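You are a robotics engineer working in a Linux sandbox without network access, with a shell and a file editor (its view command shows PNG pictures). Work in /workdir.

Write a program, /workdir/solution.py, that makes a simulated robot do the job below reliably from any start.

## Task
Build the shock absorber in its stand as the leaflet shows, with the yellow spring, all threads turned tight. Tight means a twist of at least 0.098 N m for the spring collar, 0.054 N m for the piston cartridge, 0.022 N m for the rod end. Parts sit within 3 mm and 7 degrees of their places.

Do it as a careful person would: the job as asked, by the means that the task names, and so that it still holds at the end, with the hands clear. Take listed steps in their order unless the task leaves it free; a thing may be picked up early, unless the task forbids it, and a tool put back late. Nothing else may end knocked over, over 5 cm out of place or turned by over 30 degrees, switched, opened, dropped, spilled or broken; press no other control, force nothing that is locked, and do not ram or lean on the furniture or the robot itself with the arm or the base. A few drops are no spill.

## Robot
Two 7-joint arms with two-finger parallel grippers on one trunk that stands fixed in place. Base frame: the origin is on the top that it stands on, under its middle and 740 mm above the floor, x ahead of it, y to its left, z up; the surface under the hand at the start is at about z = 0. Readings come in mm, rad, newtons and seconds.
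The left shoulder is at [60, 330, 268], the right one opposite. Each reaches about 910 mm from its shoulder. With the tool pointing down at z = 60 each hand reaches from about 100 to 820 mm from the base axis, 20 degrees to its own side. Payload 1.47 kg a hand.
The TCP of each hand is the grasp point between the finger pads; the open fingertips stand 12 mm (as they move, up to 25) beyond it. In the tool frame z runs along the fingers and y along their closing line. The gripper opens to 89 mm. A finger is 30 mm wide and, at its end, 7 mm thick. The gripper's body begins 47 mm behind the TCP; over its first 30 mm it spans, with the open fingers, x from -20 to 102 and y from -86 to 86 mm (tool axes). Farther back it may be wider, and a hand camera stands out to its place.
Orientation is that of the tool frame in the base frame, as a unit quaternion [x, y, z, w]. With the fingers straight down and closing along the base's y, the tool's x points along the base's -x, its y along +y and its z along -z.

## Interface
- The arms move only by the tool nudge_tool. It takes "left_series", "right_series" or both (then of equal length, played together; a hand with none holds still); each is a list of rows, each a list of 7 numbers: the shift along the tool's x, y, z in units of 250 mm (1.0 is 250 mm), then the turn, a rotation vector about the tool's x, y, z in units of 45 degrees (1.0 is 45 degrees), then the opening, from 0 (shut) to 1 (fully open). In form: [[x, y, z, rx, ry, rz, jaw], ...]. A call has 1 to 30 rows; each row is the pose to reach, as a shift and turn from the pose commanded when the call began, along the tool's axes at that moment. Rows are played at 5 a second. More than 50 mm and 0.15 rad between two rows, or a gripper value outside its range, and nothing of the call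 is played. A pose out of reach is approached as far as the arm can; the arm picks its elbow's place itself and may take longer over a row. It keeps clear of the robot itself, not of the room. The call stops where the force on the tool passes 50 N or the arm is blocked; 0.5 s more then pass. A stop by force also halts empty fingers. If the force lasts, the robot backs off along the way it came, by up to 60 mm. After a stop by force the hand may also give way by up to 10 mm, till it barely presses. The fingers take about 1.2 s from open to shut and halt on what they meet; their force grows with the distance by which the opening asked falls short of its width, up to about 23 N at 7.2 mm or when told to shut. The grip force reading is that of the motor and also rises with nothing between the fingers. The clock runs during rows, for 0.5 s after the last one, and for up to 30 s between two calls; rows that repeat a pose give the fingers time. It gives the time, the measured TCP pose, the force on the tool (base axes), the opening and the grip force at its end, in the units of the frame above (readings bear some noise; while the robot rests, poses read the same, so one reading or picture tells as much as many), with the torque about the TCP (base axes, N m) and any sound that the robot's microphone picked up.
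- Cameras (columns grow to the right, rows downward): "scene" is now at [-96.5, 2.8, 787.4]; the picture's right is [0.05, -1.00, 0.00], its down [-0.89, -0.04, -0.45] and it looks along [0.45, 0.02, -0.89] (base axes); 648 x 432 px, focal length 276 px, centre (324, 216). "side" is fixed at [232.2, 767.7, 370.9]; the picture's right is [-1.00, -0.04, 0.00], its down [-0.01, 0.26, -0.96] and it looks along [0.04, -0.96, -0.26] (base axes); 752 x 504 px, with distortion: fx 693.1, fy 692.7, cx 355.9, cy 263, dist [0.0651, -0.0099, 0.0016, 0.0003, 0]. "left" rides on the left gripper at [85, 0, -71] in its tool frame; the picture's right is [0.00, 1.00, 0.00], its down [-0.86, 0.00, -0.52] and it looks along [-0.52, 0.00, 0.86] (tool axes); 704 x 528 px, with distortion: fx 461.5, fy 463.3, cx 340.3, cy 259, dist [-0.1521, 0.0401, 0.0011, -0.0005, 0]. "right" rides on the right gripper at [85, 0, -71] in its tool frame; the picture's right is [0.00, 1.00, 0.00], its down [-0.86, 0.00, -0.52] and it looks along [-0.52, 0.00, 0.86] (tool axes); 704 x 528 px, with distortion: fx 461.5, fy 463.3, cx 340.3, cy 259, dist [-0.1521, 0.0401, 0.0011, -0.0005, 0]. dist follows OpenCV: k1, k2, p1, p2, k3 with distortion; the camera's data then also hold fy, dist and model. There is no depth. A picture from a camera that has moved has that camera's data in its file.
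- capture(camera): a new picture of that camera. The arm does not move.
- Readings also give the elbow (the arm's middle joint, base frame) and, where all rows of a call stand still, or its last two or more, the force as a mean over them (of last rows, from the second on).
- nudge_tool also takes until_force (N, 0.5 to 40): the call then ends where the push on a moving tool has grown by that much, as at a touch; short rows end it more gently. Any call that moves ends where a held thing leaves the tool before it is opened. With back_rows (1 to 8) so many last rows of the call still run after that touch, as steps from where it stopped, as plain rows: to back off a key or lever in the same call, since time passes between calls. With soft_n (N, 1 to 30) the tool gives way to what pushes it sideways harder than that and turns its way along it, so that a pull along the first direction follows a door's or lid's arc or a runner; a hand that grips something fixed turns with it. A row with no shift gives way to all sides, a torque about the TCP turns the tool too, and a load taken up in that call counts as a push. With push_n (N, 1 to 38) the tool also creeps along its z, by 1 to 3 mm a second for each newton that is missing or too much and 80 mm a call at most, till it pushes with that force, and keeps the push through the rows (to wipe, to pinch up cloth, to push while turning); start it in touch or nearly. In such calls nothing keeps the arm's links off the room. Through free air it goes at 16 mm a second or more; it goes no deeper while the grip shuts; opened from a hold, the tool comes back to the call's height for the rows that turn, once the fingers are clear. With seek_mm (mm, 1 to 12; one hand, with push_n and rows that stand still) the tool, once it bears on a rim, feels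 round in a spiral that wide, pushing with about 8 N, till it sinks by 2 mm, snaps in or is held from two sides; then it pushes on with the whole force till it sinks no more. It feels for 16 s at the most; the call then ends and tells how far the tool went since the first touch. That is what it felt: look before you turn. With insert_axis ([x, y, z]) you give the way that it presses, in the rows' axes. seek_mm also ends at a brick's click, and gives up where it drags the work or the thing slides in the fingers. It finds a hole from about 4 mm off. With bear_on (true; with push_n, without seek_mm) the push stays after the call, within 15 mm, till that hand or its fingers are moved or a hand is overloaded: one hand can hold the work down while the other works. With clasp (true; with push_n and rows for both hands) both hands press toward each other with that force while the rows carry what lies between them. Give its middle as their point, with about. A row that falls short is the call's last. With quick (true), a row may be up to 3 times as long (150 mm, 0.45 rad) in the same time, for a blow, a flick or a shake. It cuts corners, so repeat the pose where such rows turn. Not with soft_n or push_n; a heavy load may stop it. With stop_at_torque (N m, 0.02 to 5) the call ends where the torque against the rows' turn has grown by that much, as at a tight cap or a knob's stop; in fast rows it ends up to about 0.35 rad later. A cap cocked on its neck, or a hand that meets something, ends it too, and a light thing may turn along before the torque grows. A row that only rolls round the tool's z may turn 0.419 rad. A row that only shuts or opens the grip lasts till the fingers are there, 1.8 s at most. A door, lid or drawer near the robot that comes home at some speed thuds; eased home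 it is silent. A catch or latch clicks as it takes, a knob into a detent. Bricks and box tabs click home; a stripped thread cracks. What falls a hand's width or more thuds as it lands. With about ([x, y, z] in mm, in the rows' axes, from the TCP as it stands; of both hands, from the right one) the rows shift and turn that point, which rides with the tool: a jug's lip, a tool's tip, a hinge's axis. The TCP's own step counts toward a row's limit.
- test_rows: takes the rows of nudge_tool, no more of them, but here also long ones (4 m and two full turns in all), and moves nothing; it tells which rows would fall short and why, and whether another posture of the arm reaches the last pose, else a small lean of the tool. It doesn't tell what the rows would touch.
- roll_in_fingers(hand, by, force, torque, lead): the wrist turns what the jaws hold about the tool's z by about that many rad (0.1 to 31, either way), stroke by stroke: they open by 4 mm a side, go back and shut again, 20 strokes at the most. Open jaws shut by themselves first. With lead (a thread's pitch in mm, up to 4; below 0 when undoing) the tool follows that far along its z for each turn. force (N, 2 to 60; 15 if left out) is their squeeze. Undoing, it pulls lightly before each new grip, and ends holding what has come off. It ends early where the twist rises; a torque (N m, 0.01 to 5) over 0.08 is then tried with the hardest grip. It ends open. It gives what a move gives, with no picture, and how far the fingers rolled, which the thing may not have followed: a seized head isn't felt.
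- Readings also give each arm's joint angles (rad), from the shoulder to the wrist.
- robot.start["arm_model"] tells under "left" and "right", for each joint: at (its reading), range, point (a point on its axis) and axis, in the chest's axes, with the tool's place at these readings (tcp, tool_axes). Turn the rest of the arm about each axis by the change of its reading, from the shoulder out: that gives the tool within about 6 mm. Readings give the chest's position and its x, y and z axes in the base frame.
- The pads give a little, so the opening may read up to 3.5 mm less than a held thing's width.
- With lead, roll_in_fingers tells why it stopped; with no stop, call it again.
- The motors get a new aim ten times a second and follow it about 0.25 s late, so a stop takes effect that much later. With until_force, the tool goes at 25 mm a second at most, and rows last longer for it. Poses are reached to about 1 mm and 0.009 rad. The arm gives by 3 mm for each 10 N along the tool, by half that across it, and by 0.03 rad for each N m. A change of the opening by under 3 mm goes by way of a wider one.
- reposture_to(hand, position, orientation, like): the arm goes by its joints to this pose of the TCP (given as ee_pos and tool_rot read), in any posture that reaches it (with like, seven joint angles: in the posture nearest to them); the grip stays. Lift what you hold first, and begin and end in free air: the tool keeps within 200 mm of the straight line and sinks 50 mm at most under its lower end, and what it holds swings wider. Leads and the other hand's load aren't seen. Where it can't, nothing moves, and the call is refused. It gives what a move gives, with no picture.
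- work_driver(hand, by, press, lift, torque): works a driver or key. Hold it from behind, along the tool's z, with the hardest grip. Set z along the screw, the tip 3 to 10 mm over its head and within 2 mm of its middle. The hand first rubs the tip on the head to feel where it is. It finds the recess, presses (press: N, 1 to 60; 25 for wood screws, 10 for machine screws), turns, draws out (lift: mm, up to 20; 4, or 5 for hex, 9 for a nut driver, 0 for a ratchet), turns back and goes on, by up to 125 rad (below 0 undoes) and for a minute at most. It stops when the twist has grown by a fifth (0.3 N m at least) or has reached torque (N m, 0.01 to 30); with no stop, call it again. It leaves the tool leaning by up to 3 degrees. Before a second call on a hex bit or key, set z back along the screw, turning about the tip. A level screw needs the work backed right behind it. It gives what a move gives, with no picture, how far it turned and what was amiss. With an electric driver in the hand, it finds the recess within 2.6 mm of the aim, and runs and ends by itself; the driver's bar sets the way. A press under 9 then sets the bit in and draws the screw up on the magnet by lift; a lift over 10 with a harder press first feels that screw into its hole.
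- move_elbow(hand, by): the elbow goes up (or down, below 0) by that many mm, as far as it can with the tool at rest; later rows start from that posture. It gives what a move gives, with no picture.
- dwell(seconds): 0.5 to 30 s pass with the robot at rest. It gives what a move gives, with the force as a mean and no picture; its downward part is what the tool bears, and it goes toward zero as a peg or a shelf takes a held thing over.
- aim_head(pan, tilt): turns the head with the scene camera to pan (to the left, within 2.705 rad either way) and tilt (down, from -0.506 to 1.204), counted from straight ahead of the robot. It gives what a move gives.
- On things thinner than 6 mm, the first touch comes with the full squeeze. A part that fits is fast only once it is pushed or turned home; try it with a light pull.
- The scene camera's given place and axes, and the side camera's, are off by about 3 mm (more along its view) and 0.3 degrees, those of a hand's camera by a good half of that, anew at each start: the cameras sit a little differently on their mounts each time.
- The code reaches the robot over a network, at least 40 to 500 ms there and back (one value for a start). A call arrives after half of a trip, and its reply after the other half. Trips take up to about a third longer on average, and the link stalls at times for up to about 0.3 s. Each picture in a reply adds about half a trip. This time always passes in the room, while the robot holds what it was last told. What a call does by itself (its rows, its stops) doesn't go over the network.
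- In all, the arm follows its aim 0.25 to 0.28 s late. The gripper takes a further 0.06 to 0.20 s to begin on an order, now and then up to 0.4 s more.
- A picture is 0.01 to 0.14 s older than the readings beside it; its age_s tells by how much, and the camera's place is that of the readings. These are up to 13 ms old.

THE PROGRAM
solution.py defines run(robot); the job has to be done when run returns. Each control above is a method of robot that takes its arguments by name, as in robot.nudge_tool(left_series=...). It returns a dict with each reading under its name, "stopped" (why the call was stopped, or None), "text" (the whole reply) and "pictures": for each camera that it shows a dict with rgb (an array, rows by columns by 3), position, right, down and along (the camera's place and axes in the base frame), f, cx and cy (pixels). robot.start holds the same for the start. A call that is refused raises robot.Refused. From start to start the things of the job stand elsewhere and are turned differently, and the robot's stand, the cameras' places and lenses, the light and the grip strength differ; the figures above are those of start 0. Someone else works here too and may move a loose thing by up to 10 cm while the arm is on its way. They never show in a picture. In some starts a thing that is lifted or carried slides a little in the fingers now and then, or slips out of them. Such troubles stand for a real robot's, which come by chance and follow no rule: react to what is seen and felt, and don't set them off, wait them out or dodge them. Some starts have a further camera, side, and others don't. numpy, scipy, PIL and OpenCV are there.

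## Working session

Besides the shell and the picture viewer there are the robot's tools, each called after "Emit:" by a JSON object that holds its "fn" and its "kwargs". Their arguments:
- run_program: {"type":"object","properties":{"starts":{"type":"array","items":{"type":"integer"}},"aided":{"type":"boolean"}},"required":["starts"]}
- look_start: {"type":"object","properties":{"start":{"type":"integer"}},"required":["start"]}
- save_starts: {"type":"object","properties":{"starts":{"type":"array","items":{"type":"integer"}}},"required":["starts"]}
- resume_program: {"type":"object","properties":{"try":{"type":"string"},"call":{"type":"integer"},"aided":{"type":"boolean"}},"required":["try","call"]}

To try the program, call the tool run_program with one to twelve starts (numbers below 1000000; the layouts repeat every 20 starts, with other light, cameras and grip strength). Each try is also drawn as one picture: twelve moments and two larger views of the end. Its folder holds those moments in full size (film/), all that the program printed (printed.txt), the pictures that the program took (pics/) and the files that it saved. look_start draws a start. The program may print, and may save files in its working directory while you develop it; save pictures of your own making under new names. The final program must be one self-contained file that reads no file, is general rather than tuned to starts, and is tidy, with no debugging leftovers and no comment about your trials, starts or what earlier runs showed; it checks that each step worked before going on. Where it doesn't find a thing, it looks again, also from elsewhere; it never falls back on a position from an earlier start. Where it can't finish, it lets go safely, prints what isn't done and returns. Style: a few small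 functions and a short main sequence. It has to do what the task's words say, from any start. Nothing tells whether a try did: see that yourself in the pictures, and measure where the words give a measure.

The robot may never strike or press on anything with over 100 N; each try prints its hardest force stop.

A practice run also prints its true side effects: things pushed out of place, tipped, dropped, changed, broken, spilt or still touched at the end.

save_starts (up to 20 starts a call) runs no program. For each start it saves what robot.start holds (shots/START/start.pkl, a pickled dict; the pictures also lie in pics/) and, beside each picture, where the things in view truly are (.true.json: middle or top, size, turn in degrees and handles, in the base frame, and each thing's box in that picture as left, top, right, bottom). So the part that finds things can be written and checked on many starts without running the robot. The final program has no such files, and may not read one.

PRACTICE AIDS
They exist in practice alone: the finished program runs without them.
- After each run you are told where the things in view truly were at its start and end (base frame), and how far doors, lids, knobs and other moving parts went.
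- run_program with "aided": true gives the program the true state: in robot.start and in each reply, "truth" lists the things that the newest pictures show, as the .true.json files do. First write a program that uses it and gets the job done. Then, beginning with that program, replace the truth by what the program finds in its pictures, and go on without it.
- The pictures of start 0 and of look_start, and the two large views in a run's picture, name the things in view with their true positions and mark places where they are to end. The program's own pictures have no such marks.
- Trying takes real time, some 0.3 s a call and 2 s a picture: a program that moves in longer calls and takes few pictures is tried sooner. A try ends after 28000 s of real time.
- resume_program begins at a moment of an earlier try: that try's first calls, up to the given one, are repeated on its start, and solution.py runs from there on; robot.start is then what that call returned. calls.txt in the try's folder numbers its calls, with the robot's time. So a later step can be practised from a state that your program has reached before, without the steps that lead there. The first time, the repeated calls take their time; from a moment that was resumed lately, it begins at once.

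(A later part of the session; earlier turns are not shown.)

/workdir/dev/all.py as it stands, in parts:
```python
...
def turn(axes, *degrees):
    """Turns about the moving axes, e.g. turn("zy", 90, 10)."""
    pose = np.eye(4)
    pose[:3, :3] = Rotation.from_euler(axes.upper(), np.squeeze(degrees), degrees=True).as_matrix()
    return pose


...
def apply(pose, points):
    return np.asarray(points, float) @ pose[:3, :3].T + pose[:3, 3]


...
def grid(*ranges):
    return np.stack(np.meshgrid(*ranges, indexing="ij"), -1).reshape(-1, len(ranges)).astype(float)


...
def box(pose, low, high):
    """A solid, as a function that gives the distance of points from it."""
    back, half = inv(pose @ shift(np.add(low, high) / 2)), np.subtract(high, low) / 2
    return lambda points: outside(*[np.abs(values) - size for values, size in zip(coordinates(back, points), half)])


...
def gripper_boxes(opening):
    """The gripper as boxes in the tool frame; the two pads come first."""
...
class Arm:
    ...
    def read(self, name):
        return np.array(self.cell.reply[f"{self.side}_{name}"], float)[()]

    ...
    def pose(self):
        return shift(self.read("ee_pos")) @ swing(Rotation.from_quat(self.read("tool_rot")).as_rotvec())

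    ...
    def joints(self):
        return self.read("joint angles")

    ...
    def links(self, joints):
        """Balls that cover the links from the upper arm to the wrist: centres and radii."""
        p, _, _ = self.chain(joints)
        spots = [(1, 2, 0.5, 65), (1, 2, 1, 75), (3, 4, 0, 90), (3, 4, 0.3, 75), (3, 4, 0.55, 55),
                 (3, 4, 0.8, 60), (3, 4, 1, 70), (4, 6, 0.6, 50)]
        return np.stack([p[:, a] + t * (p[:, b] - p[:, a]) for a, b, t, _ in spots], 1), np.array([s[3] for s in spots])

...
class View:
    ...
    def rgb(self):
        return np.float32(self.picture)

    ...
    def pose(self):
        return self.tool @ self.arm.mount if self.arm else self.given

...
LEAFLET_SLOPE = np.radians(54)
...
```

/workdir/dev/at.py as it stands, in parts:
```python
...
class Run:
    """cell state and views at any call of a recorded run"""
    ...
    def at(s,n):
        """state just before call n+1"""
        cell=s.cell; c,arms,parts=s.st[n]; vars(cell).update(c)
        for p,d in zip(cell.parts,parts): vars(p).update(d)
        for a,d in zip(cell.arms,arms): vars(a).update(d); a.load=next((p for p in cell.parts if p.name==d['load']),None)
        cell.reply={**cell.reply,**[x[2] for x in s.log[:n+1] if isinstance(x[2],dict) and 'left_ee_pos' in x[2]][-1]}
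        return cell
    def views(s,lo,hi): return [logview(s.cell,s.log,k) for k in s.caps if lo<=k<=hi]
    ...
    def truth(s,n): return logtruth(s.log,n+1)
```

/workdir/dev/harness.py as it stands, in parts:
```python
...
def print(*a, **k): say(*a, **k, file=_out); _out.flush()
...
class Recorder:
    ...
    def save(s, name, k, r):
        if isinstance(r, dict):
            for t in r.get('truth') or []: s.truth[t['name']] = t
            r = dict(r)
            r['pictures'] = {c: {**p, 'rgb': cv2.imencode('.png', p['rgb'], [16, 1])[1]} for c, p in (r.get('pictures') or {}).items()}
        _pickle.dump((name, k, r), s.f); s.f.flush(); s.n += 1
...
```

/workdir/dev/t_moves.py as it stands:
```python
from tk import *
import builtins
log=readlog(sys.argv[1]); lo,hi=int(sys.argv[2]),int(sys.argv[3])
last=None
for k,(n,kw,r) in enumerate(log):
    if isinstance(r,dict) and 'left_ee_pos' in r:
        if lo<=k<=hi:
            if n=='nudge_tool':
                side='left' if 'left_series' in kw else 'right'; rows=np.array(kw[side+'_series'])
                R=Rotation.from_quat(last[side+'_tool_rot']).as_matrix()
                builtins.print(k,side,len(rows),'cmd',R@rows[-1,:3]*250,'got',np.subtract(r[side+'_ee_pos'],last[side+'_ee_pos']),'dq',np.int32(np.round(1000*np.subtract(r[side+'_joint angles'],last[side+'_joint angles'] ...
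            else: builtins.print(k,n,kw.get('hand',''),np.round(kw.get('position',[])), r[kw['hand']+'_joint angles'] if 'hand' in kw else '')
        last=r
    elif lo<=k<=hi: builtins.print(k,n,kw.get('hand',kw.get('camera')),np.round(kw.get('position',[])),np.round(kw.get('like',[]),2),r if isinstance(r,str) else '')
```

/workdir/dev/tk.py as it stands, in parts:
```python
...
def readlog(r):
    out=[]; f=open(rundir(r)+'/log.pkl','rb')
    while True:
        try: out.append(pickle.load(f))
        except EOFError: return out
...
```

```bash
cd /workdir/dev; cat tk.py | head -60; ls ../runs/025_start14; cat > t_end.py <<'EOF'
from tk import *
import builtins, glob
for run in sorted(glob.glob('../runs/'+sys.argv[1]+'_*')):
    log=readlog(run.split('/')[-1]); T={}
    rows=[]
    for k,(n,kw,r) in enumerate(log):
        if isinstance(r,dict):
            for t in r.get('truth') or []: T[t['name']]=t
    builtins.print(run, {n:(np.int32(t['centre']).tolist(),t['tilt'],round(t['yaw'])) for n,t in T.items() if n in('shock body','rod end') or 'stand' in n})
EOF
OMP_NUM_THREADS=1 python t_end.py 025
```

```text
import pickle,sys,time,glob,json
src=''.join(open(f).read() for f in sorted(glob.glob('/workdir/src/*.py')))
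exec(compile(src,'/workdir/dev/all.py','exec')); open('/workdir/dev/all.py','w').write(src)
np.set_printoptions(suppress=True,precision=2,linewidth=200,legacy='1.25')
def true(cell,part): return ''
def state(*a): pass
def start(s): return pickle.load(open(f'/workdir/shots/{s}/start.pkl','rb'))
def truth(s):
    th={}
    for f in glob.glob(f'/workdir/shots/{s}/pics/*.true.json'):
        for t in json.load(open(f))['things']: th[t['name']]=t
    return th
def save(f,ims,cols=None):
    cols=cols or len(ims); h=max(i.shape[0] for i in ims); w=max(i.shape[1] for i in ims)
    M=np.zeros((h*((len(ims)+cols-1)//cols),w*cols,3),np.uint8)
    for k,i in enumerate(ims):
        if i.ndim==2: i=np.dstack([i]*3)
        M[(k//cols)*h:(k//cols)*h+i.shape[0],(k%cols)*w:(k%cols)*w+i.shape[1]]=np.clip(i,0,255)
    cv2.imwrite(f,M[:,:,::-1])
def rundir(r):
    return sorted(glob.glob('/workdir/runs/*'),key=lambda p:(int(p.split('/')[-1].split('_')[0]),p))[-1] if r=='-' else sorted(glob.glob(f'/workdir/runs/{r}*'))[0]
def readlog(r):
    out=[]; f=open(rundir(r)+'/log.pkl','rb')
    while True:
        try: out.append(pickle.load(f))
        except EOFError: return out
def decode(r):
    if not isinstance(r,dict): return r
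    r=dict(r); r['pictures']={c:{**p,'rgb':cv2.imdecode(p['rgb'],1)} for c,p in r['pictures'].items()}; return r
class Stub:
    class Refused(Exception): pass
    def __init__(s,r): s.start=r
def logcell(log):
    return Cell(Stub(decode(log[0][2])))
def logview(cell,log,k):
    name,kw,r=log[k]; last=[x[2] for x in log[:k] if isinstance(x[2],dict) and 'left_ee_pos' in x[2]][-1]; cell.reply={**cell.reply,**last,**decode(r)}; c=kw['camera']
    for a in cell.arms: a.opening=a.read('grip_width')
    v=View(cell.reply['pictures'][c],{a.side:a for a in cell.arms}.get(c)); v.k=k; return v
def logviews(cell,log,lo=0,hi=10**9):
    return [logview(cell,log,k) for k,(n,kw,r) in enumerate(log) if n=='capture' and lo<=k<=hi]
def logtruth(log,hi=10**9):
    th={}
    for n,kw,r in log[:hi]:
        if isinstance(r,dict):
            for t in r.get('truth') or []: th[t['name']]=t
    return th
def brief(r): return ''
def quiet(): globals()['print']=lambda *a,**k:None
calls.txt
film
film.png
log.pkl
out.txt
pics
printed.txt
solution.py
states.pkl
../runs/025_start14 {'shock body': ([289, -34, 51], 0, -90), 'rod end': ([289, -34, 145], 0, -85), 'shock stand': ([289, -34, 21], 0, -91)}
../runs/025_start16 {'shock body': ([239, -85, 51], 0, 88), 'rod end': ([239, -85, 145], 0, -89), 'shock stand': ([239, -84, 21], 0, -91)}
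../runs/025_start26 {'shock body': ([289, -34, 51], 0, 89), 'rod end': ([289, -35, 145], 0, -87), 'shock stand': ([289, -34, 21], 0, -91)}
../runs/025_start28 {'shock body': ([289, 66, 51], 0, 88), 'rod end': ([289, 66, 145], 0, 91), 'shock stand': ([289, 66, 21], 0, -91)}
../runs/025_start3 {'shock body': ([189, 15, 51], 0, -91), 'rod end': ([189, 15, 145], 0, -89), 'shock stand': ([189, 16, 21], 0, -91)}
../runs/025_start31 {'shock body': ([239, -83, 51], 0, -92), 'rod end': ([239, -83, 145], 0, -89), 'shock stand': ([239, -84, 21], 0, -91)}
../runs/025_start32 {'shock body': ([189, -83, 51], 0, -91), 'rod end': ([189, -83, 145], 0, 94), 'shock stand': ([189, -84, 21], 0, -91)}
../runs/025_start35 {'shock body': ([289, -83, 51], 1, -91), 'rod end': ([289, -82, 145], 1, -88), 'shock stand': ([289, -84, 21], 0, -91)}
../runs/025_start37 {'shock body': ([189, 65, 51], 0, -92), 'rod end': ([189, 65, 145], 0, 91), 'shock stand': ([189, 66, 21], 0, -91)}
../runs/025_start39 {'shock body': ([289, -85, 51], 2, -92), 'rod end': ([289, -88, 145], 2, 91), 'shock stand': ([289, -84, 21], 0, -91)}
```

```bash
cd /workdir; sed -n '/===== yellow spring/,/===== spring cup/p' runs/025_start32/out.txt | cut -c1-230; echo; sed -n '/===== yellow spring/,/===== spring cup/p' runs/025_start37/out.txt | cut -c1-230
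```

```text
===== yellow spring 307 776.6
close yellow spring 1.38 [391.5, -119.0, 62.6] 133 TRUE [363, -120, 36] tilt 47 yaw -80
approach yellow spring right pitch 30 lean 17 in tool [32.5  -0.   70.29] 26 0.0
last look 0.42 0.83 [ 0.61  0.27 -0.  ]
Trying again: the hand met something on its way to the yellow spring.
===== yellow spring 333 823.0
close yellow spring 1.32 [397.7, -117.1, 56.9] 125 TRUE [366, -119, 34] tilt 53 yaw -81
approach yellow spring right pitch 30 lean 25 in tool [ 0.5  -0.   31.96] 26 0.87
last look 0.42 0.85 [0.22 0.19 0.  ]
Trying again: the hand met something on its way to the yellow spring.
===== yellow spring 357 877.1
close yellow spring 1.32 [397.5, -116.4, 56.2] 124 TRUE [366, -119, 34] tilt 54 yaw -81
approach yellow spring right pitch 30 lean 26 in tool [ 0.5   0.   29.76] 26 0.78
last look 0.44 0.85 [ 0.87 -0.68  0.  ]
Trying again: the hand met something on its way to the yellow spring.
===== yellow spring 379 939.9
close yellow spring 1.34 [333.8, -121.7, 12.4] 55 TRUE [366, -119, 34] tilt 54 yaw -81
approach yellow spring right pitch 60 lean 7 in tool [-11.26   0.    27.2 ] 26 0.27
last look 0.48 0.93 [-0.06  0.24  0.  ]
[397] closed right t 999.9 [343.3, -122.3, 40.4] F [-0.1, 0.5, 0.4] T [0.01, 0.0, 0.01] w 26.6 28.0 
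hold yellow spring 3 [0.36, 0.36, 0.36, 0.37] [ 0.01 -0.66  1.6 ] [-0.31  1.01 -0.  ]
axis [0.61, 0.61, 0.6] [ 0.17  0.23 19.91] [  0.98   5.31 139.4 ]
[416] above right t 1042.3 [208.9, -78.1, 127.5] F [-0.1, -0.7, -0.2] T [0.01, 0.0, 0.0] w 26.6 28.1 
[ -0.16   0.16 103.49]
[417] entered right t 1045.0 [208.8, -78.2, 119.1] F [0.3, 0.4, -1.1] T [0.0, 0.01, 0.0] w 26.6 27.6 
[-0.2   0.41 95.09]
[419] upright right t 1047.7 [207.9, -82.9, 119.0] F [0.4, 0.0, -0.3] T [0.01, -0.04, -0.01] w 26.6 27.9 
[420] low right t 1052.2 [208.8, -83.4, 76.2] F [0.1, -0.6, -0.6] T [-0.02, 0.01, -0.03] w 26.6 28.1 
[ 0.7  -0.16 51.77] 49.0
[421] low right t 1054.9 [208.4, -83.4, 71.7] F [0.0, -0.3, 0.2] T [0.01, -0.02, 0.0] w 26.6 27.6 stopped in row 10 (right hand): the force on the tool changed by as much as was asked; the
[ 0.3  -0.16 47.27] 49.0
axis [0.32, 0.31, 0.21] [-0.26  0.18 20.07] [  0.52   8.33 139.38]
inspect yellow spring 3 [(0.51, 46.8), (0.5, 47.2), (0.33, 58.5), (0.29, 64.4)] [-0.15 -0.2  46.75] TRUE [189, -79, 86] tilt 4 yaw 94
===== spring cup 436 1079.5

===== yellow spring 313 815.6
close yellow spring 1.56 [22.7, -126.6, 77.4] 180 TRUE [23, -127, 39] tilt 0 yaw -15
Trying again: the right arm found no way to its place.
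===== yellow spring 331 873.0
REFUSED reposture_to it found no way there; nothing moved
REFUSED reposture_to it found no way there; nothing moved
REFUSED reposture_to it found no way there; nothing moved
close yellow spring 1.45 [23.1, -126.7, 0.2] 0 TRUE [23, -127, 39] tilt 0 yaw -15
approach yellow spring right pitch 15 lean 15 in tool [-16.82   0.    76.79] 26 0.0
last look 0.53 0.59 [-1.75 -2.66  0.  ]
Trying again: the yellow spring is no longer where it was.
===== yellow spring 359 962.2
REFUSED reposture_to it found no way there; nothing moved
REFUSED reposture_to it found no way there; nothing moved
REFUSED reposture_to it found no way there; nothing moved
REFUSED reposture_to it found no way there; nothing moved
REFUSED reposture_to it found no way there; nothing moved
close yellow spring 1.5 [22.7, -126.7, 78.0] 180 TRUE [23, -127, 39] tilt 0 yaw -15
approach yellow spring right pitch 15 lean 15 in tool [16.82  0.   81.29] 26 0.18
last look 0.44 0.88 [0.04 0.81 0.  ]
[389] closed right t 1053.9 [25.4, -122.2, 82.9] F [-0.5, 0.0, 0.0] T [0.02, 0.02, -0.01] w 25.5 28.2 
Trying again: the yellow spring slipped out of the fingers.
axis [0.61, 0.61, 0.59] [ 0.12 -0.02 20.29] [  0.43   6.83 139.69]
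inspect yellow spring 3 [(0.05, 88.7), (0.03, 101.7), (0.0, 47.0), (0.0, 53.0)] [ 0.09  0.09 88.73] TRUE [440, -372, 13] tilt 90 yaw -106
===== yellow spring 411 1091.4
survey yellow spring [(0.18, [292.0, -184.0, 85.0]), (0.0, [0.0, 0.0, 0.0])]
survey yellow spring [(1.46, [399.0, -355.0, 18.0]), (1.31, [399.0, -358.0, 16.0]), (0.53, [376.0, -319.0, 61.0]), (0.0, [0.0, 0.0, 0.0])]
close yellow spring 1.57 [477.8, -382.6, 13.2] 90 TRUE [440, -372, 13] tilt 90 yaw -106
approach yellow spring right pitch 60 lean 30 in tool [-56.29  -0.    54.9 ] 26 0.34
last look 0.69 0.99 [-0.27  0.14  0.  ]
[530] closed right t 1289.5 [475.8, -383.4, 32.6] F [0.5, 0.6, 0.3] T [0.02, 0.03, 0.02] w 25.4 28.4 
hold yellow spring 2 [0.44, 0.46, 0.46, 0.45] [-1.17 -0.17  1.07] [-0.39  0.26  0.  ]
axis [0.6, 0.61, 0.58] [-0.23  0.03 19.97] [  1.16   5.47 139.44]
[546] above right t 1327.2 [209.5, 78.6, 180.4] F [0.0, 0.5, -0.4] T [0.0, 0.0, -0.01] w 25.4 27.7 
[ -0.38  -0.27 103.18]
[547] entered right t 1330.1 [210.0, 78.4, 172.4] F [0.3, 0.7, -0.5] T [-0.01, 0.01, 0.01] w 25.4 28.0 
[ 0.21 -0.11 95.18]
[551] upright right t 1335.7 [208.2, 71.7, 173.0] F [-0.2, 0.7, -0.9] T [0.0, -0.01, 0.0] w 25.4 28.0 
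[552] low right t 1340.6 [207.7, 71.5, 128.1] F [0.4, 0.9, 0.6] T [-0.03, 0.01, 0.0] w 25.4 28.8 
[-0.44  0.05 50.19] 47.0
[553] low right t 1343.1 [208.5, 71.2, 124.4] F [0.0, 0.7, 0.2] T [-0.01, -0.02, 0.0] w 25.4 28.4 stopped in row 8 (right hand): the force on the tool changed by as much as was asked; the 
[ 0.07 -0.6  46.58] 47.0
axis [0.44, 0.44, 0.44] [ 0.01  0.01 20.39] [ -0.34  -0.73 139.98]
inspect yellow spring 3 [(0.65, 46.5), (0.63, 46.8), (0.41, 58.6), (0.35, 64.7)] [ 0.37  0.35 46.55] TRUE [190, 66, 86] tilt 0 yaw 119
===== spring cup 568 1371.4
```

```bash
cd /workdir/dev; OMP_NUM_THREADS=1 python t_moves.py 025_start37 313 396 | cut -c1-250; python - <<'EOF'
from tk import *
log=readlog('025_start37')
for k in (389,390,391,392):
    print(k, log[k][2]['text'][:900]); print()
EOF
```

```text
313 capture left [] [] 
314 left 2 cmd [ 0. -0. -0.] got [0. 0. 0.] dq [0 0 0 0 0 0 0] Fz -0.4 
315 reposture_to left [255.  84. 260.] [0.517, -0.209, 0.016, 2.22, 0.469, 1.63, 0.703]
316 reposture_to left [  65. -102.  119.] [1.368, -0.019, 0.063, 2.463, 0.674, 0.649, 1.421]
317 left 2 cmd [ 0.  0. -0.] got [0.1 0.  0.2] dq [ 0  0  0  1  1 -1 -2] Fz -0.2 
318 capture left [] [] 
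319 reposture_to left [ 117. -152.  153.] [1.321, 0.29, -0.03, 1.897, 0.391, 1.206, 0.838]
320 left 2 cmd [ 0.  0. -0.] got [-0.3  0.1  0. ] dq [ 0 -2  2  2  2 -2  2] Fz 0.0 
321 capture left [] [] 
322 reposture_to left [ 96.   1. 187.] [1.325, -0.667, 0.002, 2.848, 0.463, 0.702, 2.056]
323 left 2 cmd [0. 0. 0.] got [ 0.1 -0.5  0.2] dq [ 0  4 -2 -1 -2  1 -2] Fz 0.5 
324 capture left [] [] 
325 reposture_to left [340. 380. 400.] [-0.094, -0.614, -0.049, 2.091, -0.031, 1.662, -1.709]
326 right 2 cmd [0. 0. 0.] got [0. 0. 0.] dq [0 0 0 2 0 0 0] Fz -0.7 
327 left 2 cmd [0. 0. 0.] got [0. 0. 0.] dq [0 0 0 0 0 0 0] Fz 0.4 
328 right 2 cmd [0. 0. 0.] got [ 0.  -0.1  0. ] dq [0 0 0 0 0 0 0] Fz -0.2 
329 right 2 cmd [0. 0. 0.] got [ 0.   0.  -0.1] dq [0 0 0 0 0 0 0] Fz 0.5 
330 right 3 cmd [-0.17  0.   60.  ] got [ 1.2  0.  60.7] dq [  10   82   -6 -241    2  158    2] Fz -0.2 
331 reposture_to right [ 340. -380.  400.] [-0.079, -0.614, -0.063, 2.091, -0.035, 1.663, -1.702]
332 right 2 cmd [0. 0. 0.] got [-0.1 -0.1  0.1] dq [ 0 -2  0  0  0  0  0] Fz 0.0 
333 reposture_to right [  65. -102.  117.] [1.253, -0.435, 0.035, 2.789, 0.332, 1.119, 0.564]
334 right 2 cmd [ 0. -0.  0.] got [ 0.3 -0.1  0.2] dq [-2  0  0  2  0  0 -2] Fz 0.3 
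335 capture right [] [] 
336 reposture_to right [ 340. -380.  400.] [-0.099, -0.614, -0.049, 2.091, -0.03, 1.662, -1.707]
337 left 2 cmd [0. 0. 0.] got [0. 0. 0.] dq [0 0 0 0 0 0 0] Fz 0.0 
338 reposture_to left [ 150. -200.  185.] [1.28 0.51 0.   1.46 0.28 1.49 0.68] it found no way there; nothing moved
339 reposture_to left [340. 380. 430.] [-0.089, -0.581, -0.051, 1.979, -0.031, 1.74, -1.707]
340 reposture_to left [ 150. -200.  185.] [1.28 0.51 0.   1.46 0.28 1.49 0.68] it found no way there; nothing moved
341 reposture_to left [340. 380. 400.] [-0.129, -0.613, -0.03, 2.089, -0.017, 1.665, 0.679]
342 reposture_to left [ 150. -200.  185.] [1.28 0.51 0.   1.46 0.28 1.49 0.68] it found no way there; nothing moved
343 reposture_to left [ 172. -212.  240.] [1.222, 0.567, 0.031, 1.216, 0.255, 1.676, 0.716]
344 reposture_to left [ 150. -200.  185.] [1.243, 0.513, 0.045, 1.463, 0.262, 1.48, 0.696]
345 left 2 cmd [-0.  0. -0.] got [0.1 0.  0.1] dq [0 0 0 0 0 2 0] Fz -0.8 
346 capture left [] [] 
347 reposture_to left [ 96.   1. 185.] [1.325, -0.665, 0.0, 2.854, 0.464, 0.695, 2.051]
348 left 2 cmd [-0. -0.  0.] got [ 0.1 -0.3  0. ] dq [-2  2  2 -2 -1  1 -2] Fz -0.3 
349 capture left [] [] 
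350 reposture_to left [340. 380. 400.] [-0.099, -0.613, -0.047, 2.089, -0.028, 1.665, -1.709]
351 right 2 cmd [0. 0. 0.] got [ 0.  -0.1  0. ] dq [ 0 -1  0  0  0  0  0] Fz -0.5 
352 reposture_to right [  32. -110.  137.] [1.614, -0.579, -0.038, 2.812, 0.117, 1.138, -2.698]
353 right 2 cmd [-0. -0.  0.] got [ 0.1 -0.1  0.7] dq [ 0  0  1 -2  0  3  1] Fz 0.3 
354 capture right [] [] 
355 left 2 cmd [0. 0. 0.] got [0. 0. 0.] dq [0 0 0 0 0 0 0] Fz -0.4 
356 right 2 cmd [-0. -0.  0.] got [0. 0. 0.] dq [0 0 0 0 0 0 0] Fz -0.7 
357 right 2 cmd [-0. -0.  0.] got [0. 0. 0.] dq [0 0 0 0 0 0 0] Fz -0.5 
358 right 3 cmd [ 7.39 13.59 57.97] got [ 6.7 15.  59.5] dq [ -15  -27  -10 -164  -21  191    4] Fz 0.7 
359 reposture_to right [ 340. -380.  400.] [-0.093, -0.613, -0.051, 2.093, -0.028, 1.662, -1.712]
360 right 2 cmd [0. 0. 0.] got [-0.1  0.   0.2] dq [0 0 0 0 0 0 0] Fz -0.3 
361 reposture_to right [  66. -102.  117.] [1.246, -0.433, 0.042, 2.791, 0.335, 1.117, 0.559]
362 right 2 cmd [-0. -0.  0.] got [0.3 0.3 0.3] dq [-2  0 -2 -2  0  0 -2] Fz 0.3 
363 capture right [] [] 
364 reposture_to right [ 340. -380.  400.] [-0.098, -0.616, -0.052, 2.093, -0.026, 1.662, -1.716]
365 left 2 cmd [0. 0. 0.] got [0. 0. 0.] dq [ 0  0 -2  0  0  0  0] Fz -0.7 
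366 reposture_to left [ 151. -200.  186.] [1.28 0.51 0.   1.46 0.28 1.49 0.68] it found no way there; nothing moved
367 reposture_to left [340. 380. 430.] [-0.093, -0.574, -0.051, 1.972, -0.028, 1.745, -1.707]
368 reposture_to left [ 151. -200.  186.] [1.28 0.51 0.   1.46 0.28 1.49 0.68] it found no way there; nothing moved
369 reposture_to left [340. 380. 400.] [-0.131, -0.611, -0.03, 2.089, -0.014, 1.665, 0.677]
370 reposture_to left [ 151. -200.  186.] [1.28 0.51 0.   1.46 0.28 1.49 0.68] it found no way there; nothing moved
371 reposture_to left [ 172. -212.  241.] [1.222, 0.565, 0.031, 1.22, 0.26, 1.672, 0.71]
372 reposture_to left [ 151. -200.  186.] [1.243, 0.511, 0.045, 1.461, 0.265, 1.482, 0.695]
373 left 2 cmd [-0.  0. -0.] got [ 0.   0.2 -0.1] dq [-2  0  0  0  0  0  0] Fz -1.2 
374 capture left [] [] 
375 reposture_to left [ 97.   1. 186.] [ 1.31 -0.66  0.02  2.85  0.47  0.7   2.05] it found no way there; nothing moved
376 reposture_to left [ 151. -200.  260.] [1.27 0.49 0.   1.29 0.28 1.67 0.73] it found no way there; nothing moved
377 reposture_to left [340. 380. 400.] [-0.089, -0.614, -0.054, 2.089, -0.031, 1.667, 2.059]
378 reposture_to left [ 97.   1. 186.] [1.319, -0.665, 0.007, 2.85, 0.461, 0.696, 2.056]
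379 left 2 cmd [-0. -0.  0.] got [0.3 0.  0.2] dq [ 0  0 -2  0  0  0 -2] Fz -0.3 
380 capture left [] [] 
381 reposture_to left [340. 380. 400.] [-0.101, -0.614, -0.049, 2.091, -0.028, 1.662, -1.716]
382 right 2 cmd [0. 0. 0.] got [ 0.  -0.1  0. ] dq [0 0 0 0 0 0 0] Fz -0.3 
383 reposture_to right [  33. -109.  141.] [1.524, -0.586, 0.044, 2.801, 0.164, 1.157, 0.438]
384 right 2 cmd [ 0. -0.  0.] got [0.3 0.1 0.1] dq [ 0  0  0  0  2  2 -2] Fz -0.2 
385 capture right [] [] 
386 right 2 cmd [ -4.48  -7.69 -33.5 ] got [ -5.5  -6.8 -33.7] dq [  10   52   21   75   29 -128   -5] Fz -0.1 
387 right 2 cmd [ 0.53 -0.71  0.14] got [ 0.1 -1.1 -0.8] dq [ 0 -2  0  6  0 -1 -2] Fz 0.2 
388 right 8 cmd [ -3.8   -4.91 -24.63] got [ -2.3  -5.3 -23.4] dq [  9  49  12  47  21 -98  -8] Fz 0.1 
389 right 2 cmd [ 0. -0.  0.] got [0. 0. 0.] dq [ 0  0  0  0  2  0 -2] Fz 0.0 
390 right 5 cmd [-0.07 -0.02 25.  ] got [ 0.2  0.2 24.5] dq [-11 -78   0 -33 -14 112  14] Fz -0.2 
391 right 3 cmd [-0.15 -0.04 55.  ] got [ 0.7  2.5 54.4] dq [   2 -109  -25 -107  -31  211   30] Fz 0.2 
392 reposture_to right [ 340. -380.  400.] [-0.122, -0.614, -0.033, 2.093, -0.021, 1.662, 0.461]
393 reposture_to right [185.  77. 234.] [0.506, -0.323, -0.045, 2.047, -0.051, 1.527, -0.583]
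394 left 2 cmd [0. 0. 0.] got [ 0.4 -0.6  0.4] dq [ 0  2  0 -2  0  0  0] Fz 0.3 
395 right 2 cmd [ 0. -0.  0.] got [0. 0. 0.] dq [0 0 0 0 0 0 0] Fz 0.3 
396 right 2 cmd [ 0. -0.  0.] got [0. 0. 0.] dq [0 0 0 0 0 0 0] Fz -0.3 
389 clock: 1053.9
left_ee_pos: [340.2, 380.1, 400.5]
left_tool_rot: [-0.706, 0.708, -0.001, 0.001]
left_ft_force: [0.0, -0.2, -0.5]
left_mean force: [-0.04, -0.15, 0.03]
left_torque: [-0.01, 0.0, -0.01]
left_grip_width: 89.0
left_finger_force: 0.0
left_joint angles: [-0.099, -0.616, -0.047, 2.091, -0.028, 1.662, -1.716]
left_elbow: [-67.1, 320.3, 538.4]
right_ee_pos: [25.4, -122.2, 82.9]
right_tool_rot: [0.861, 0.491, -0.112, 0.065]
right_ft_force: [-0.5, 0.0, 0.0]
right_mean force: [-0.35, 0.16, 0.2]
right_torque: [0.02, 0.02, -0.01]
right_grip_width: 25.5
right_finger_force: 28.2
right_joint angles: [1.543, -0.487, 0.077, 2.929, 0.218, 0.932, 0.419]
right_elbow: [52.6, -419.7, 551.9]
right joints allow a turn about the tool's z of: [3.316, -0.524]
chest position: [0.1, 0.1, 268.1]
chest axes: [[1.0, 0.0, 0.0], [0.0, 1.0, 0.0], [0.0, 0.0, 1.0]]
head pan, tilt: [0.0, 1.1]

390 clock: 1055.7
left_ee_pos: [340.2, 380.1, 400.5]
left_tool_rot: [-0.706, 0.708, -0.001, 0.001]
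left_ft_force: [0.3, 0.1, -0.8]
left_torque: [0.02, 0.0, -0.01]
left_grip_width: 89.0
left_finger_force: 0.0
left_joint angles: [-0.099, -0.616, -0.047, 2.091, -0.028, 1.662, -1.716]
left_elbow: [-67.1, 320.3, 538.4]
right_ee_pos: [25.6, -122.0, 107.4]
right_tool_rot: [0.861, 0.491, -0.112, 0.065]
right_ft_force: [-0.2, -0.5, -0.2]
right_torque: [0.0, 0.01, 0.01]
right_grip_width: 25.5
right_finger_force: 28.1
right_joint angles: [1.532, -0.565, 0.077, 2.896, 0.204, 1.044, 0.433]
right_elbow: [51.4, -441.4, 542.9]
right joints allow a turn about the tool's z of: [3.491, -0.698]
chest position: [0.1, 0.1, 268.1]
chest axes: [[1.0, 0.0, 0.0], [0.0, 1.0, 0.0], [0.0, 0.0, 1.0]]
head pan, tilt: [0.0, 1.1]

391 clock: 1057.2
left_ee_pos: [340.2, 380.1, 400.5]
left_tool_rot: [-0.706, 0.708, -0.001, 0.001]
left_ft_force: [-0.4, -0.2, 0.6]
left_torque: [-0.02, 0.01, 0.0]
left_grip_width: 89.0
left_finger_force: 0.1
left_joint angles: [-0.099, -0.616, -0.047, 2.091, -0.028, 1.662, -1.716]
left_elbow: [-67.1, 320.3, 538.4]
right_ee_pos: [26.3, -119.5, 161.8]
right_tool_rot: [0.861, 0.491, -0.112, 0.065]
right_ft_force: [0.5, 0.4, 0.2]
right_torque: [-0.02, -0.03, -0.02]
right_grip_width: 25.5
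right_finger_force: 27.8
right_joint angles: [1.534, -0.674, 0.052, 2.789, 0.173, 1.255, 0.463]
right_elbow: [53.2, -475.0, 533.1]
right joints allow a turn about the tool's z of: [3.84, -0.873]
chest position: [0.1, 0.1, 268.1]
chest axes: [[1.0, 0.0, 0.0], [0.0, 1.0, 0.0], [0.0, 0.0, 1.0]]
head pan, tilt: [0.0, 1.1]

392 clock: 1060.4
left_ee_pos: [340.2, 380.0, 400.5]
left_tool_rot: [-0.706, 0.708, -0.001, 0.001]
left_ft_force: [-0.4, 0.3, -0.6]
left_torque: [0.03, -0.01, 0.01]
left_grip_width: 89.0
left_finger_force: 0.0
left_joint angles: [-0.099, -0.616, -0.047, 2.091, -0.028, 1.662, -1.716]
left_elbow: [-67.1, 320.3, 538.4]
right_ee_pos: [340.1, -379.9, 400.0]
right_tool_rot: [0.954, -0.301, 0.001, 0.001]
right_ft_force: [-0.3, 0.0, 0.1]
right_torque: [0.01, -0.03, -0.01]
right_grip_width: 25.5
right_finger_force: 28.1
right_joint angles: [-0.122, -0.614, -0.033, 2.093, -0.021, 1.662, 0.461]
right_elbow: [-66.4, -315.3, 539.9]
chest position: [0.1, 0.1, 268.1]
chest axes: [[1.0, -0.0001, 0.0], [0.0001, 1.0, 0.0], [0.0, 0.0, 1.0]]
head pan, tilt: [0.0, 1.1]
```

```bash
cd /workdir/dev; OMP_NUM_THREADS=1 python t_moves.py 025_start32 322 400 | cut -c1-200 | grep -v "cmd \[ *-\?0\. *-\?0\. *-\?0\. *\]"; python - <<'EOF'
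from at import *
import builtins
R=Run('025_start32')
for k,(n,kw,r) in enumerate(R.log):
    if 320<k<400 and isinstance(r,dict) and r.get('stopped'): builtins.print(k,r['right_ee_pos'],r['right_ft_force'],r['right_torque'],r['right_grip_width'],r['stopped'][:150])
builtins.print([k for k in R.caps if 305<k<400])
cell=R.at(330); builtins.print(cell.leaflet)
for n in (310,335,360,385,420): 
    T=R.truth(n); builtins.print(n,{k:v for k,v in T.items() if 'leaf' in k or 'yellow' in k})
EOF
grep -n "LEAFLET" ../src/*.py; sed -n '/^def find_leaflet/,/^def /p' ../src/c_view.py
```

```text
322 capture right [] [] 
323 right 2 cmd [ -8.2   -1.07 -27.14] got [-1.7  0.8 -6.6] dq [  2   0   6  19  -4 -29   5] Fz 0.3 STOP
324 right 2 cmd [ -3.77  -1.14 -12.52] got [ -4.1  -1.9 -10.9] dq [  2   0   3  38  -3 -48   4] Fz 5.3 
325 right 2 cmd [-1.24 -0.03 -6.  ] got [-0.3 -0.7 -4.9] dq [ -2   9   0   4   1 -10  -2] Fz 0.9 STOP
326 right 2 cmd [-1.13  0.42 -3.04] got [-1.   0.1 -2.5] dq [ 2  1  0  7  0 -9  0] Fz 0.3 
327 right 2 cmd [-0.53  0.36 -1.55] got [-1.3  0.5 -2.1] dq [ 0  2  2  3  0 -5  2] Fz 0.5 
328 right 10 cmd [ -9.28  -1.41 -30.76] got [-1.1  0.9 -4.3] dq [  1   2   3  14  -1 -24   5] Fz 1.7 STOP
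332 right 3 cmd [16.29  2.5  57.69] got [17.4  2.2 57.7] dq [ -14  -47   -2 -125  -10  176    1] Fz 1.0 
333 reposture_to right [ 340. -380.  400.] [-0.091, -0.611, -0.054, 2.087, -0.03, 1.665, -1.714]
335 reposture_to right [356. -94. 124.] [0.737, -0.091, 0.007, 2.456, -0.188, 0.864, -0.96]
337 capture right [] [] 
338 reposture_to right [356. -94. 260.] [0.733, -0.272, 0.021, 2.22, -0.14, 1.269, -1.031]
339 reposture_to right [ 382. -139.  124.] [0.405, -0.122, 0.059, 2.494, 0.215, 0.831, 1.107]
341 capture right [] [] 
342 reposture_to right [ 388. -145.  184.] [0.386, -0.218, 0.047, 2.4, 0.185, 1.019, 1.117]
343 reposture_to right [ 315. -133.  114.] [0.709, -0.52, -0.07, 3.012, -0.639, 0.312, -2.182]
345 capture right [] [] 
347 reposture_to right [ 292. -140.  169.] [0.838, -0.852, -0.068, 3.018, -0.436, 0.644, -2.309]
348 reposture_to right [ 373. -119.   95.] [0.421, 0.204, 0.079, 2.176, 0.173, 1.171, -2.829]
350 capture right [] [] 
351 right 2 cmd [ -6.37  -0.44 -13.57] got [ -6.7  -0.2 -12.9] dq [  4   9   5  33   4 -42  -1] Fz 0.2 
352 right 13 cmd [-19.11  -1.35 -40.72] got [-10.2  -1.2 -23.6] dq [  5  18  11  59   5 -90   0] Fz 0.2 STOP
356 right 3 cmd [25.13  1.9  54.45] got [25.1  2.5 54.1] dq [ -21  -43   -5 -129  -21  172   12] Fz 0.6 
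357 reposture_to right [ 340. -380.  400.] [-0.091, -0.614, -0.054, 2.091, -0.031, 1.663, -1.707]
359 reposture_to right [358. -94. 123.] [0.681, -0.079, 0.056, 2.445, -0.178, 0.864, -0.972]
361 capture right [] [] 
362 reposture_to right [ 368. -121.  127.] [0.541, -0.202, 0.096, 2.585, -0.117, 0.714, 1.248]
364 capture right [] [] 
365 reposture_to right [ 318. -132.  113.] [0.7, -0.501, -0.073, 3.005, -0.654, 0.298, -2.178]
367 capture right [] [] 
369 reposture_to right [ 295. -139.  168.] [0.831, -0.831, -0.07, 3.009, -0.438, 0.63, -2.318]
370 reposture_to right [ 372. -111.   92.] [0.497, 0.255, 0.052, 2.115, 0.11, 1.218, -2.597]
372 capture right [] [] 
373 right 2 cmd [ -6.37  -1.91 -13.45] got [ -5.9  -2.2 -13.8] dq [  0   9   2  35   2 -41  -2] Fz -0.8 
374 right 13 cmd [-19.1   -5.63 -40.36] got [-18.4  -4.6 -36.1] dq [   2   26   14   92    5 -126    0] Fz 0.1 STOP
378 right 3 cmd [25.23  7.51 53.92] got [25.6  8.2 55.2] dq [ -16  -44    2 -132  -14  176    9] Fz -0.5 
379 reposture_to right [ 340. -380.  400.] [-0.098, -0.614, -0.049, 2.093, -0.028, 1.66, -1.709]
381 reposture_to right [358. -93. 123.] [0.696, -0.079, 0.044, 2.447, -0.182, 0.859, -0.97]
383 capture right [] [] 
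384 reposture_to right [ 368. -121.  127.] [0.545, -0.197, 0.096, 2.583, -0.12, 0.714, 1.255]
386 capture right [] [] 
387 reposture_to right [ 318. -132.  112.] [0.703, -0.494, -0.068, 3.0, -0.658, 0.302, -2.164]
389 capture right [] [] 
391 reposture_to right [ 294. -138.  167.] [0.836, -0.829, -0.072, 3.009, -0.44, 0.63, -2.314]
392 reposture_to right [ 339. -128.  100.] [0.585, -0.264, 0.035, 2.761, 0.072, 0.532, 0.426]
394 capture right [] [] 
395 right 2 cmd [  1.11   1.31 -14.9 ] got [  0.9   0.9 -15.2] dq [  1  55   2   7   5 -61  -3] Fz -0.2 
396 right 13 cmd [  3.34   3.92 -44.7 ] got [  3.5   4.7 -44.5] dq [   4  179    7    0   17 -180  -11] Fz -0.3 
398 right 5 cmd [-0.09  0.08 25.  ] got [ 0.1 -0.4 25.4] dq [ -4 -94  -2 -11   0 110  -2] Fz 0.1 
399 right 3 cmd [ 0.14  0.08 55.  ] got [-0.5  0.7 54.7] dq [ -10 -171    5  -45  -15  217   18] Fz 1.0 
400 reposture_to right [ 340. -380.  400.] [-0.122, -0.618, -0.035, 2.094, -0.021, 1.662, 0.428]
323 [401.4, -115.7, 118.2] [-0.8, 0.4, 0.3] [-0.03, -0.19, 0.01] 39.9 stopped in row 1 (right hand): the force on the tool changed by as much as was asked; the commanded pose now lies on the row's line, as far along as t
325 [397.0, -118.3, 102.4] [0.1, -0.3, 0.9] [0.01, 0.01, 0.02] 39.9 stopped in row 2 (right hand): the force on the tool changed by as much as was asked; the commanded pose now lies on the row's line, as far along as t
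328 [393.6, -116.8, 93.5] [-1.3, 0.0, 1.7] [-0.01, -0.12, 0.01] 39.9 stopped in row 4 (right hand): the force on the tool changed by as much as was asked; the commanded pose now lies on the row's line, as far along as t
352 [356.5, -120.8, 58.6] [-0.3, 0.3, 0.2] [0.02, -0.07, -0.03] 39.5 stopped in row 9 (right hand): the force on the tool changed by as much as was asked; the commanded pose now lies on the row's line, as far along as t
374 [347.8, -117.2, 42.6] [-0.6, -0.7, 0.1] [0.01, -0.05, 0.0] 39.5 stopped in row 13 (right hand): the force on the tool changed by as much as was asked; the commanded pose now lies on the row's line, as far along as 
[307, 311, 314, 317, 322, 337, 341, 345, 350, 361, 364, 367, 372, 383, 386, 389, 394]
[[   1.      0.04    0.    372.7 ]
 [  -0.04    1.      0.   -167.25]
 [   0.      0.      1.      0.  ]
 [   0.      0.      0.      1.  ]]
310 {'yellow spring': {'name': 'yellow spring', 'centre': [363.0, -120.0, 36.0], 'size': [26.0, 26.0, 78.0], 'yaw': -80.0, 'tilt': 47, 'foot_top_z': [-2.0, 74.0]}, 'shock leaflet': {'name': 'shock leaflet', 'centre': [468.0, -168.0, 133.0], 'size': [420.0, 193.0, 265.0], 'yaw': -92.0, 'tilt': 0, 'foot_top_z': [0.0, 265.0]}}
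335 {'yellow spring': {'name': 'yellow spring', 'centre': [366.0, -119.0, 34.0], 'size': [26.0, 26.0, 78.0], 'yaw': -81.0, 'tilt': 53, 'foot_top_z': [-1.0, 69.0]}, 'shock leaflet': {'name': 'shock leaflet', 'centre': [475.0, -167.0, 133.0], 'size': [420.0, 193.0, 265.0], 'yaw': -93.0, 'tilt': 0, 'foot_top_z': [0.0, 265.0]}}
360 {'yellow spring': {'name': 'yellow spring', 'centre': [366.0, -119.0, 34.0], 'size': [26.0, 26.0, 78.0], 'yaw': -81.0, 'tilt': 54, 'foot_top_z': [-1.0, 69.0]}, 'shock leaflet': {'name': 'shock leaflet', 'centre': [476.0, -167.0, 133.0], 'size': [420.0, 193.0, 265.0], 'yaw': -93.0, 'tilt': 0, 'foot_top_z': [0.0, 265.0]}}
385 {'yellow spring': {'name': 'yellow spring', 'centre': [366.0, -119.0, 34.0], 'size': [26.0, 26.0, 78.0], 'yaw': -81.0, 'tilt': 54, 'foot_top_z': [-1.0, 68.0]}, 'shock leaflet': {'name': 'shock leaflet', 'centre': [476.0, -167.0, 133.0], 'size': [420.0, 193.0, 265.0], 'yaw': -93.0, 'tilt': 0, 'foot_top_z': [0.0, 265.0]}}
420 {'yellow spring': {'name': 'yellow spring', 'centre': [190.0, -83.0, 91.0], 'size': [26.0, 26.0, 78.0], 'yaw': 94.0, 'tilt': 0, 'foot_top_z': [51.0, 130.0]}, 'shock leaflet': {'name': 'shock leaflet', 'centre': [476.0, -167.0, 133.0], 'size': [420.0, 193.0, 265.0], 'yaw': -93.0, 'tilt': 0, 'foot_top_z': [0.0, 265.0]}}
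../src/c_view.py:174:    return np.stack(np.broadcast_arrays(up * np.cos(LEAFLET_SLOPE), across, up * np.sin(LEAFLET_SLOPE)), -1)
../src/c_view.py:190:LEAFLET_SLOPE = np.radians(54)
../src/e_cell.py:63:                       box(self.leaflet @ turn("y", -np.degrees(LEAFLET_SLOPE)), (0, -212, -150), (330, 212, 0))]
def find_leaflet(views, guess, spans):
    """The leaflet's pose (the middle of its lower edge), within the spans (x, y, turn) of the guess."""
    def rim(grow):
        ups = np.linspace(15, 150, 10)
        return np.vstack([leaflet_point(np.linspace(-195, 195, 24), -grow),
                          leaflet_point(210 + grow, ups), leaflet_point(-210 - grow, ups)])
    start = (*guess[:2, 3], np.degrees(np.arctan2(guess[1, 0], guess[0, 0])))
    rough, _ = find_outline(views, rim(-12), rim(12), start, spans, [(10, 10, 3)])
    best, score = find_outline(views, rim(-4), rim(5), rough, (15, 15, 4), [(3, 3, 1), (1, 1, 0.3)])
    return level_pose(*best) if score > 0.2 / len(views) else None


BOARD_TOP = 9.0
LEAFLET_SLOPE = np.radians(54)
```

```bash
cd /workdir/dev; python - <<'EOF'
from at import *
import builtins; P=builtins.print
R=Run('025_start32')
for n in (320,322,323,325,328,352,374):
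    cell=R.at(n); a=cell.arms[1]
    L=box(cell.leaflet @ turn("y", -np.degrees(LEAFLET_SLOPE)), (0, -212, -150), (330, 212, 0))
    w=round(a.read('grip_width'))
    g=[round(float(L(apply(a.pose,grid(*zip(lo,hi)))).min()),1) for lo,hi in gripper_boxes(w)]
    c,r=a.links(a.joints[None])
    P(n,a.pose[:3,3],'x axis',a.pose[:3,0],'z',a.pose[:3,2],g,(L(c[0])-r).round())
cell=R.at(322)
v=R.views(322,322)[0]
ims=[v.rgb*255 if v.rgb.max()<=1.5 else v.rgb]
for k in (314,317,337):
    v=R.views(k,k)[0]; ims.append(v.rgb*255 if v.rgb.max()<=1.5 else v.rgb)
save('m.png',ims,2)
EOF
cat prep.py
```

```text
320 [ 403.2 -115.9  124.2] x axis [-0.96  0.    0.29] z [-0.29 -0.04 -0.96] [28.3, 27.6, 36.1, 35.2, 40.1, 39.2, 54.1, 52.5, 42.0, 46.1, 22.0, 142.6, 114.7] [411. 473. 418. 339. 281. 198. 126.  88.]
322 [ 403.1 -116.5  124.8] x axis [-0.96  0.01  0.29] z [-0.29 -0.04 -0.96] [28.7, 28.0, 36.5, 35.6, 40.5, 39.6, 54.5, 53.1, 42.5, 46.8, 22.7, 143.1, 115.2] [412. 473. 418. 340. 281. 198. 126.  88.]
323 [ 401.4 -115.7  118.2] x axis [-0.96  0.01  0.28] z [-0.28 -0.04 -0.96] [26.0, 25.3, 33.9, 33.0, 38.2, 37.3, 52.4, 50.9, 40.6, 45.4, 21.1, 140.9, 113.5] [412. 474. 419. 340. 282. 198. 126.  88.]
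325 [ 397.  -118.3  102.4] x axis [-0.96  0.01  0.27] z [-0.27 -0.04 -0.96] [20.0, 19.4, 27.9, 27.1, 32.5, 31.7, 46.8, 45.4, 35.2, 40.5, 16.1, 135.4, 108.2] [411. 471. 416. 337. 278. 195. 122.  83.]
328 [ 393.6 -116.8   93.5] x axis [-0.97  0.01  0.26] z [-0.26 -0.04 -0.96] [17.4, 16.8, 25.4, 24.6, 30.3, 29.5, 44.7, 43.4, 33.5, 39.4, 14.8, 133.4, 106.6] [410. 470. 415. 336. 277. 194. 121.  82.]
352 [ 356.5 -120.8   58.6] x axis [-0.91 -0.08  0.41] z [-0.41 -0.03 -0.91] [31.7, 26.8, 39.1, 32.9, 38.6, 32.6, 51.6, 41.4, 29.8, 26.8, 7.1, 134.4, 103.2] [400. 449. 393. 313. 254. 170.  97.  64.]
374 [ 347.8 -117.2   42.6] x axis [-0.91  0.08  0.41] z [-0.42 -0.13 -0.9 ] [26.1, 28.9, 31.8, 36.1, 31.5, 35.6, 41.0, 48.1, 28.6, 25.1, 4.6, 132.4, 100.5] [394. 437. 380. 302. 245. 163.  91.  60.]
from t6 import *
def prepared(n):
    """cell with calibration + survey views for layout n (cached)"""
    log=readlog(gather(n)); cell=logcell(log); vs=logviews(cell,log); th=logtruth(log); f=f'/tmp/prep{n}.pkl'
    if os.path.exists(f):
        cell.board,cell.leaflet,cell.stand,cell.arms[0].mount,cell.arms[1].mount=pickle.load(open(f,'rb'))
    else:
        cell.board=find_board(vs[0]); cell.leaflet=find_leaflet([vs[0]],cell.board@shift(200,0,0),(90,200,30)); cell.stand=cell.board@STAND_PLACE
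        S,_=fit(StandTop([]),cell.stand,vs[5:10:4],cell.stand,[6,6,0,0,0,1.5]); cell.stand=S; cell.board=S@inv(STAND_PLACE)
        calibrate(cell,vs[1:]); S,sh=fit(StandTop([]),S,vs[1:],S,[2,2,0,0,0,1.5]); cell.stand=S; cell.board=S@inv(STAND_PLACE)
        pickle.dump((cell.board,cell.leaflet,cell.stand,cell.arms[0].mount,cell.arms[1].mount),open(f,'wb'))
    cell.axis=cell.stand
    for a in cell.arms: a.mat=mat_colour(cell,[v for v in vs[1:] if v.arm is a])
    return cell,vs[1:],th
def overlay(view,items,centre,half,size=400,others=(),gain=1.3,image=None):
    c=view.project(np.array(centre,float)); px=half*view.focal[0]/np.linalg.norm(view.pose[:3,3]-centre); k=size/2/px
    M=np.array([[k,0,size/2-k*c[0]],[0,k,size/2-k*c[1]]])
    im=cv2.warpAffine(view.rgb if image is None else np.nan_to_num(image)[...,None]*np.float32([190,190,190]),M,(size,size),flags=cv2.INTER_CUBIC); im=np.ascontiguousarray((np.clip(im/255*gain,0,1)**.7*255).astype(np.uint8))
    for shape,pose in items:
        p,t=shape.contour(apply(inv(pose),view.pose[:3,3])); p=apply(pose,p); p=p[view.sees(p,[*[q for s,P in items for q in s.solids(P)],*others])]
        for q in view.project(p)*k+M[:,2]: cv2.circle(im,(int(q[0]*8),int(q[1]*8)),7,(255,0,255),-1,cv2.LINE_AA,3)
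    return im[::-1,::-1]
def snapview(cell,f,side):
    d=pickle.load(open(f'/workdir/runs/{f}.pkl','rb')); cell.reply={**cell.reply,**d['last']}
    for a in cell.arms: a.opening=a.read('grip_width')
    return View(d['pic'],cell.arms[side=='right'])

PAL=dict(red=(255,0,0),blue=(0,80,255),gold=(255,140,0),pale=(255,255,255),dark=(200,0,200),yellow=(0,200,0))
def classes(v):
    im=v.rgb.mean(-1,keepdims=True)*np.ones(3)*0.45
    for k in ('yellow','red','blue','gold','pale','dark'):
        m=v.colours[k][...,None]*(0.6 if k=='yellow' else 1); im=im*(1-m)+m*np.array(PAL[k])
    im[v.fingers>0]*=0.5
    return im[::-1,::-1]
```

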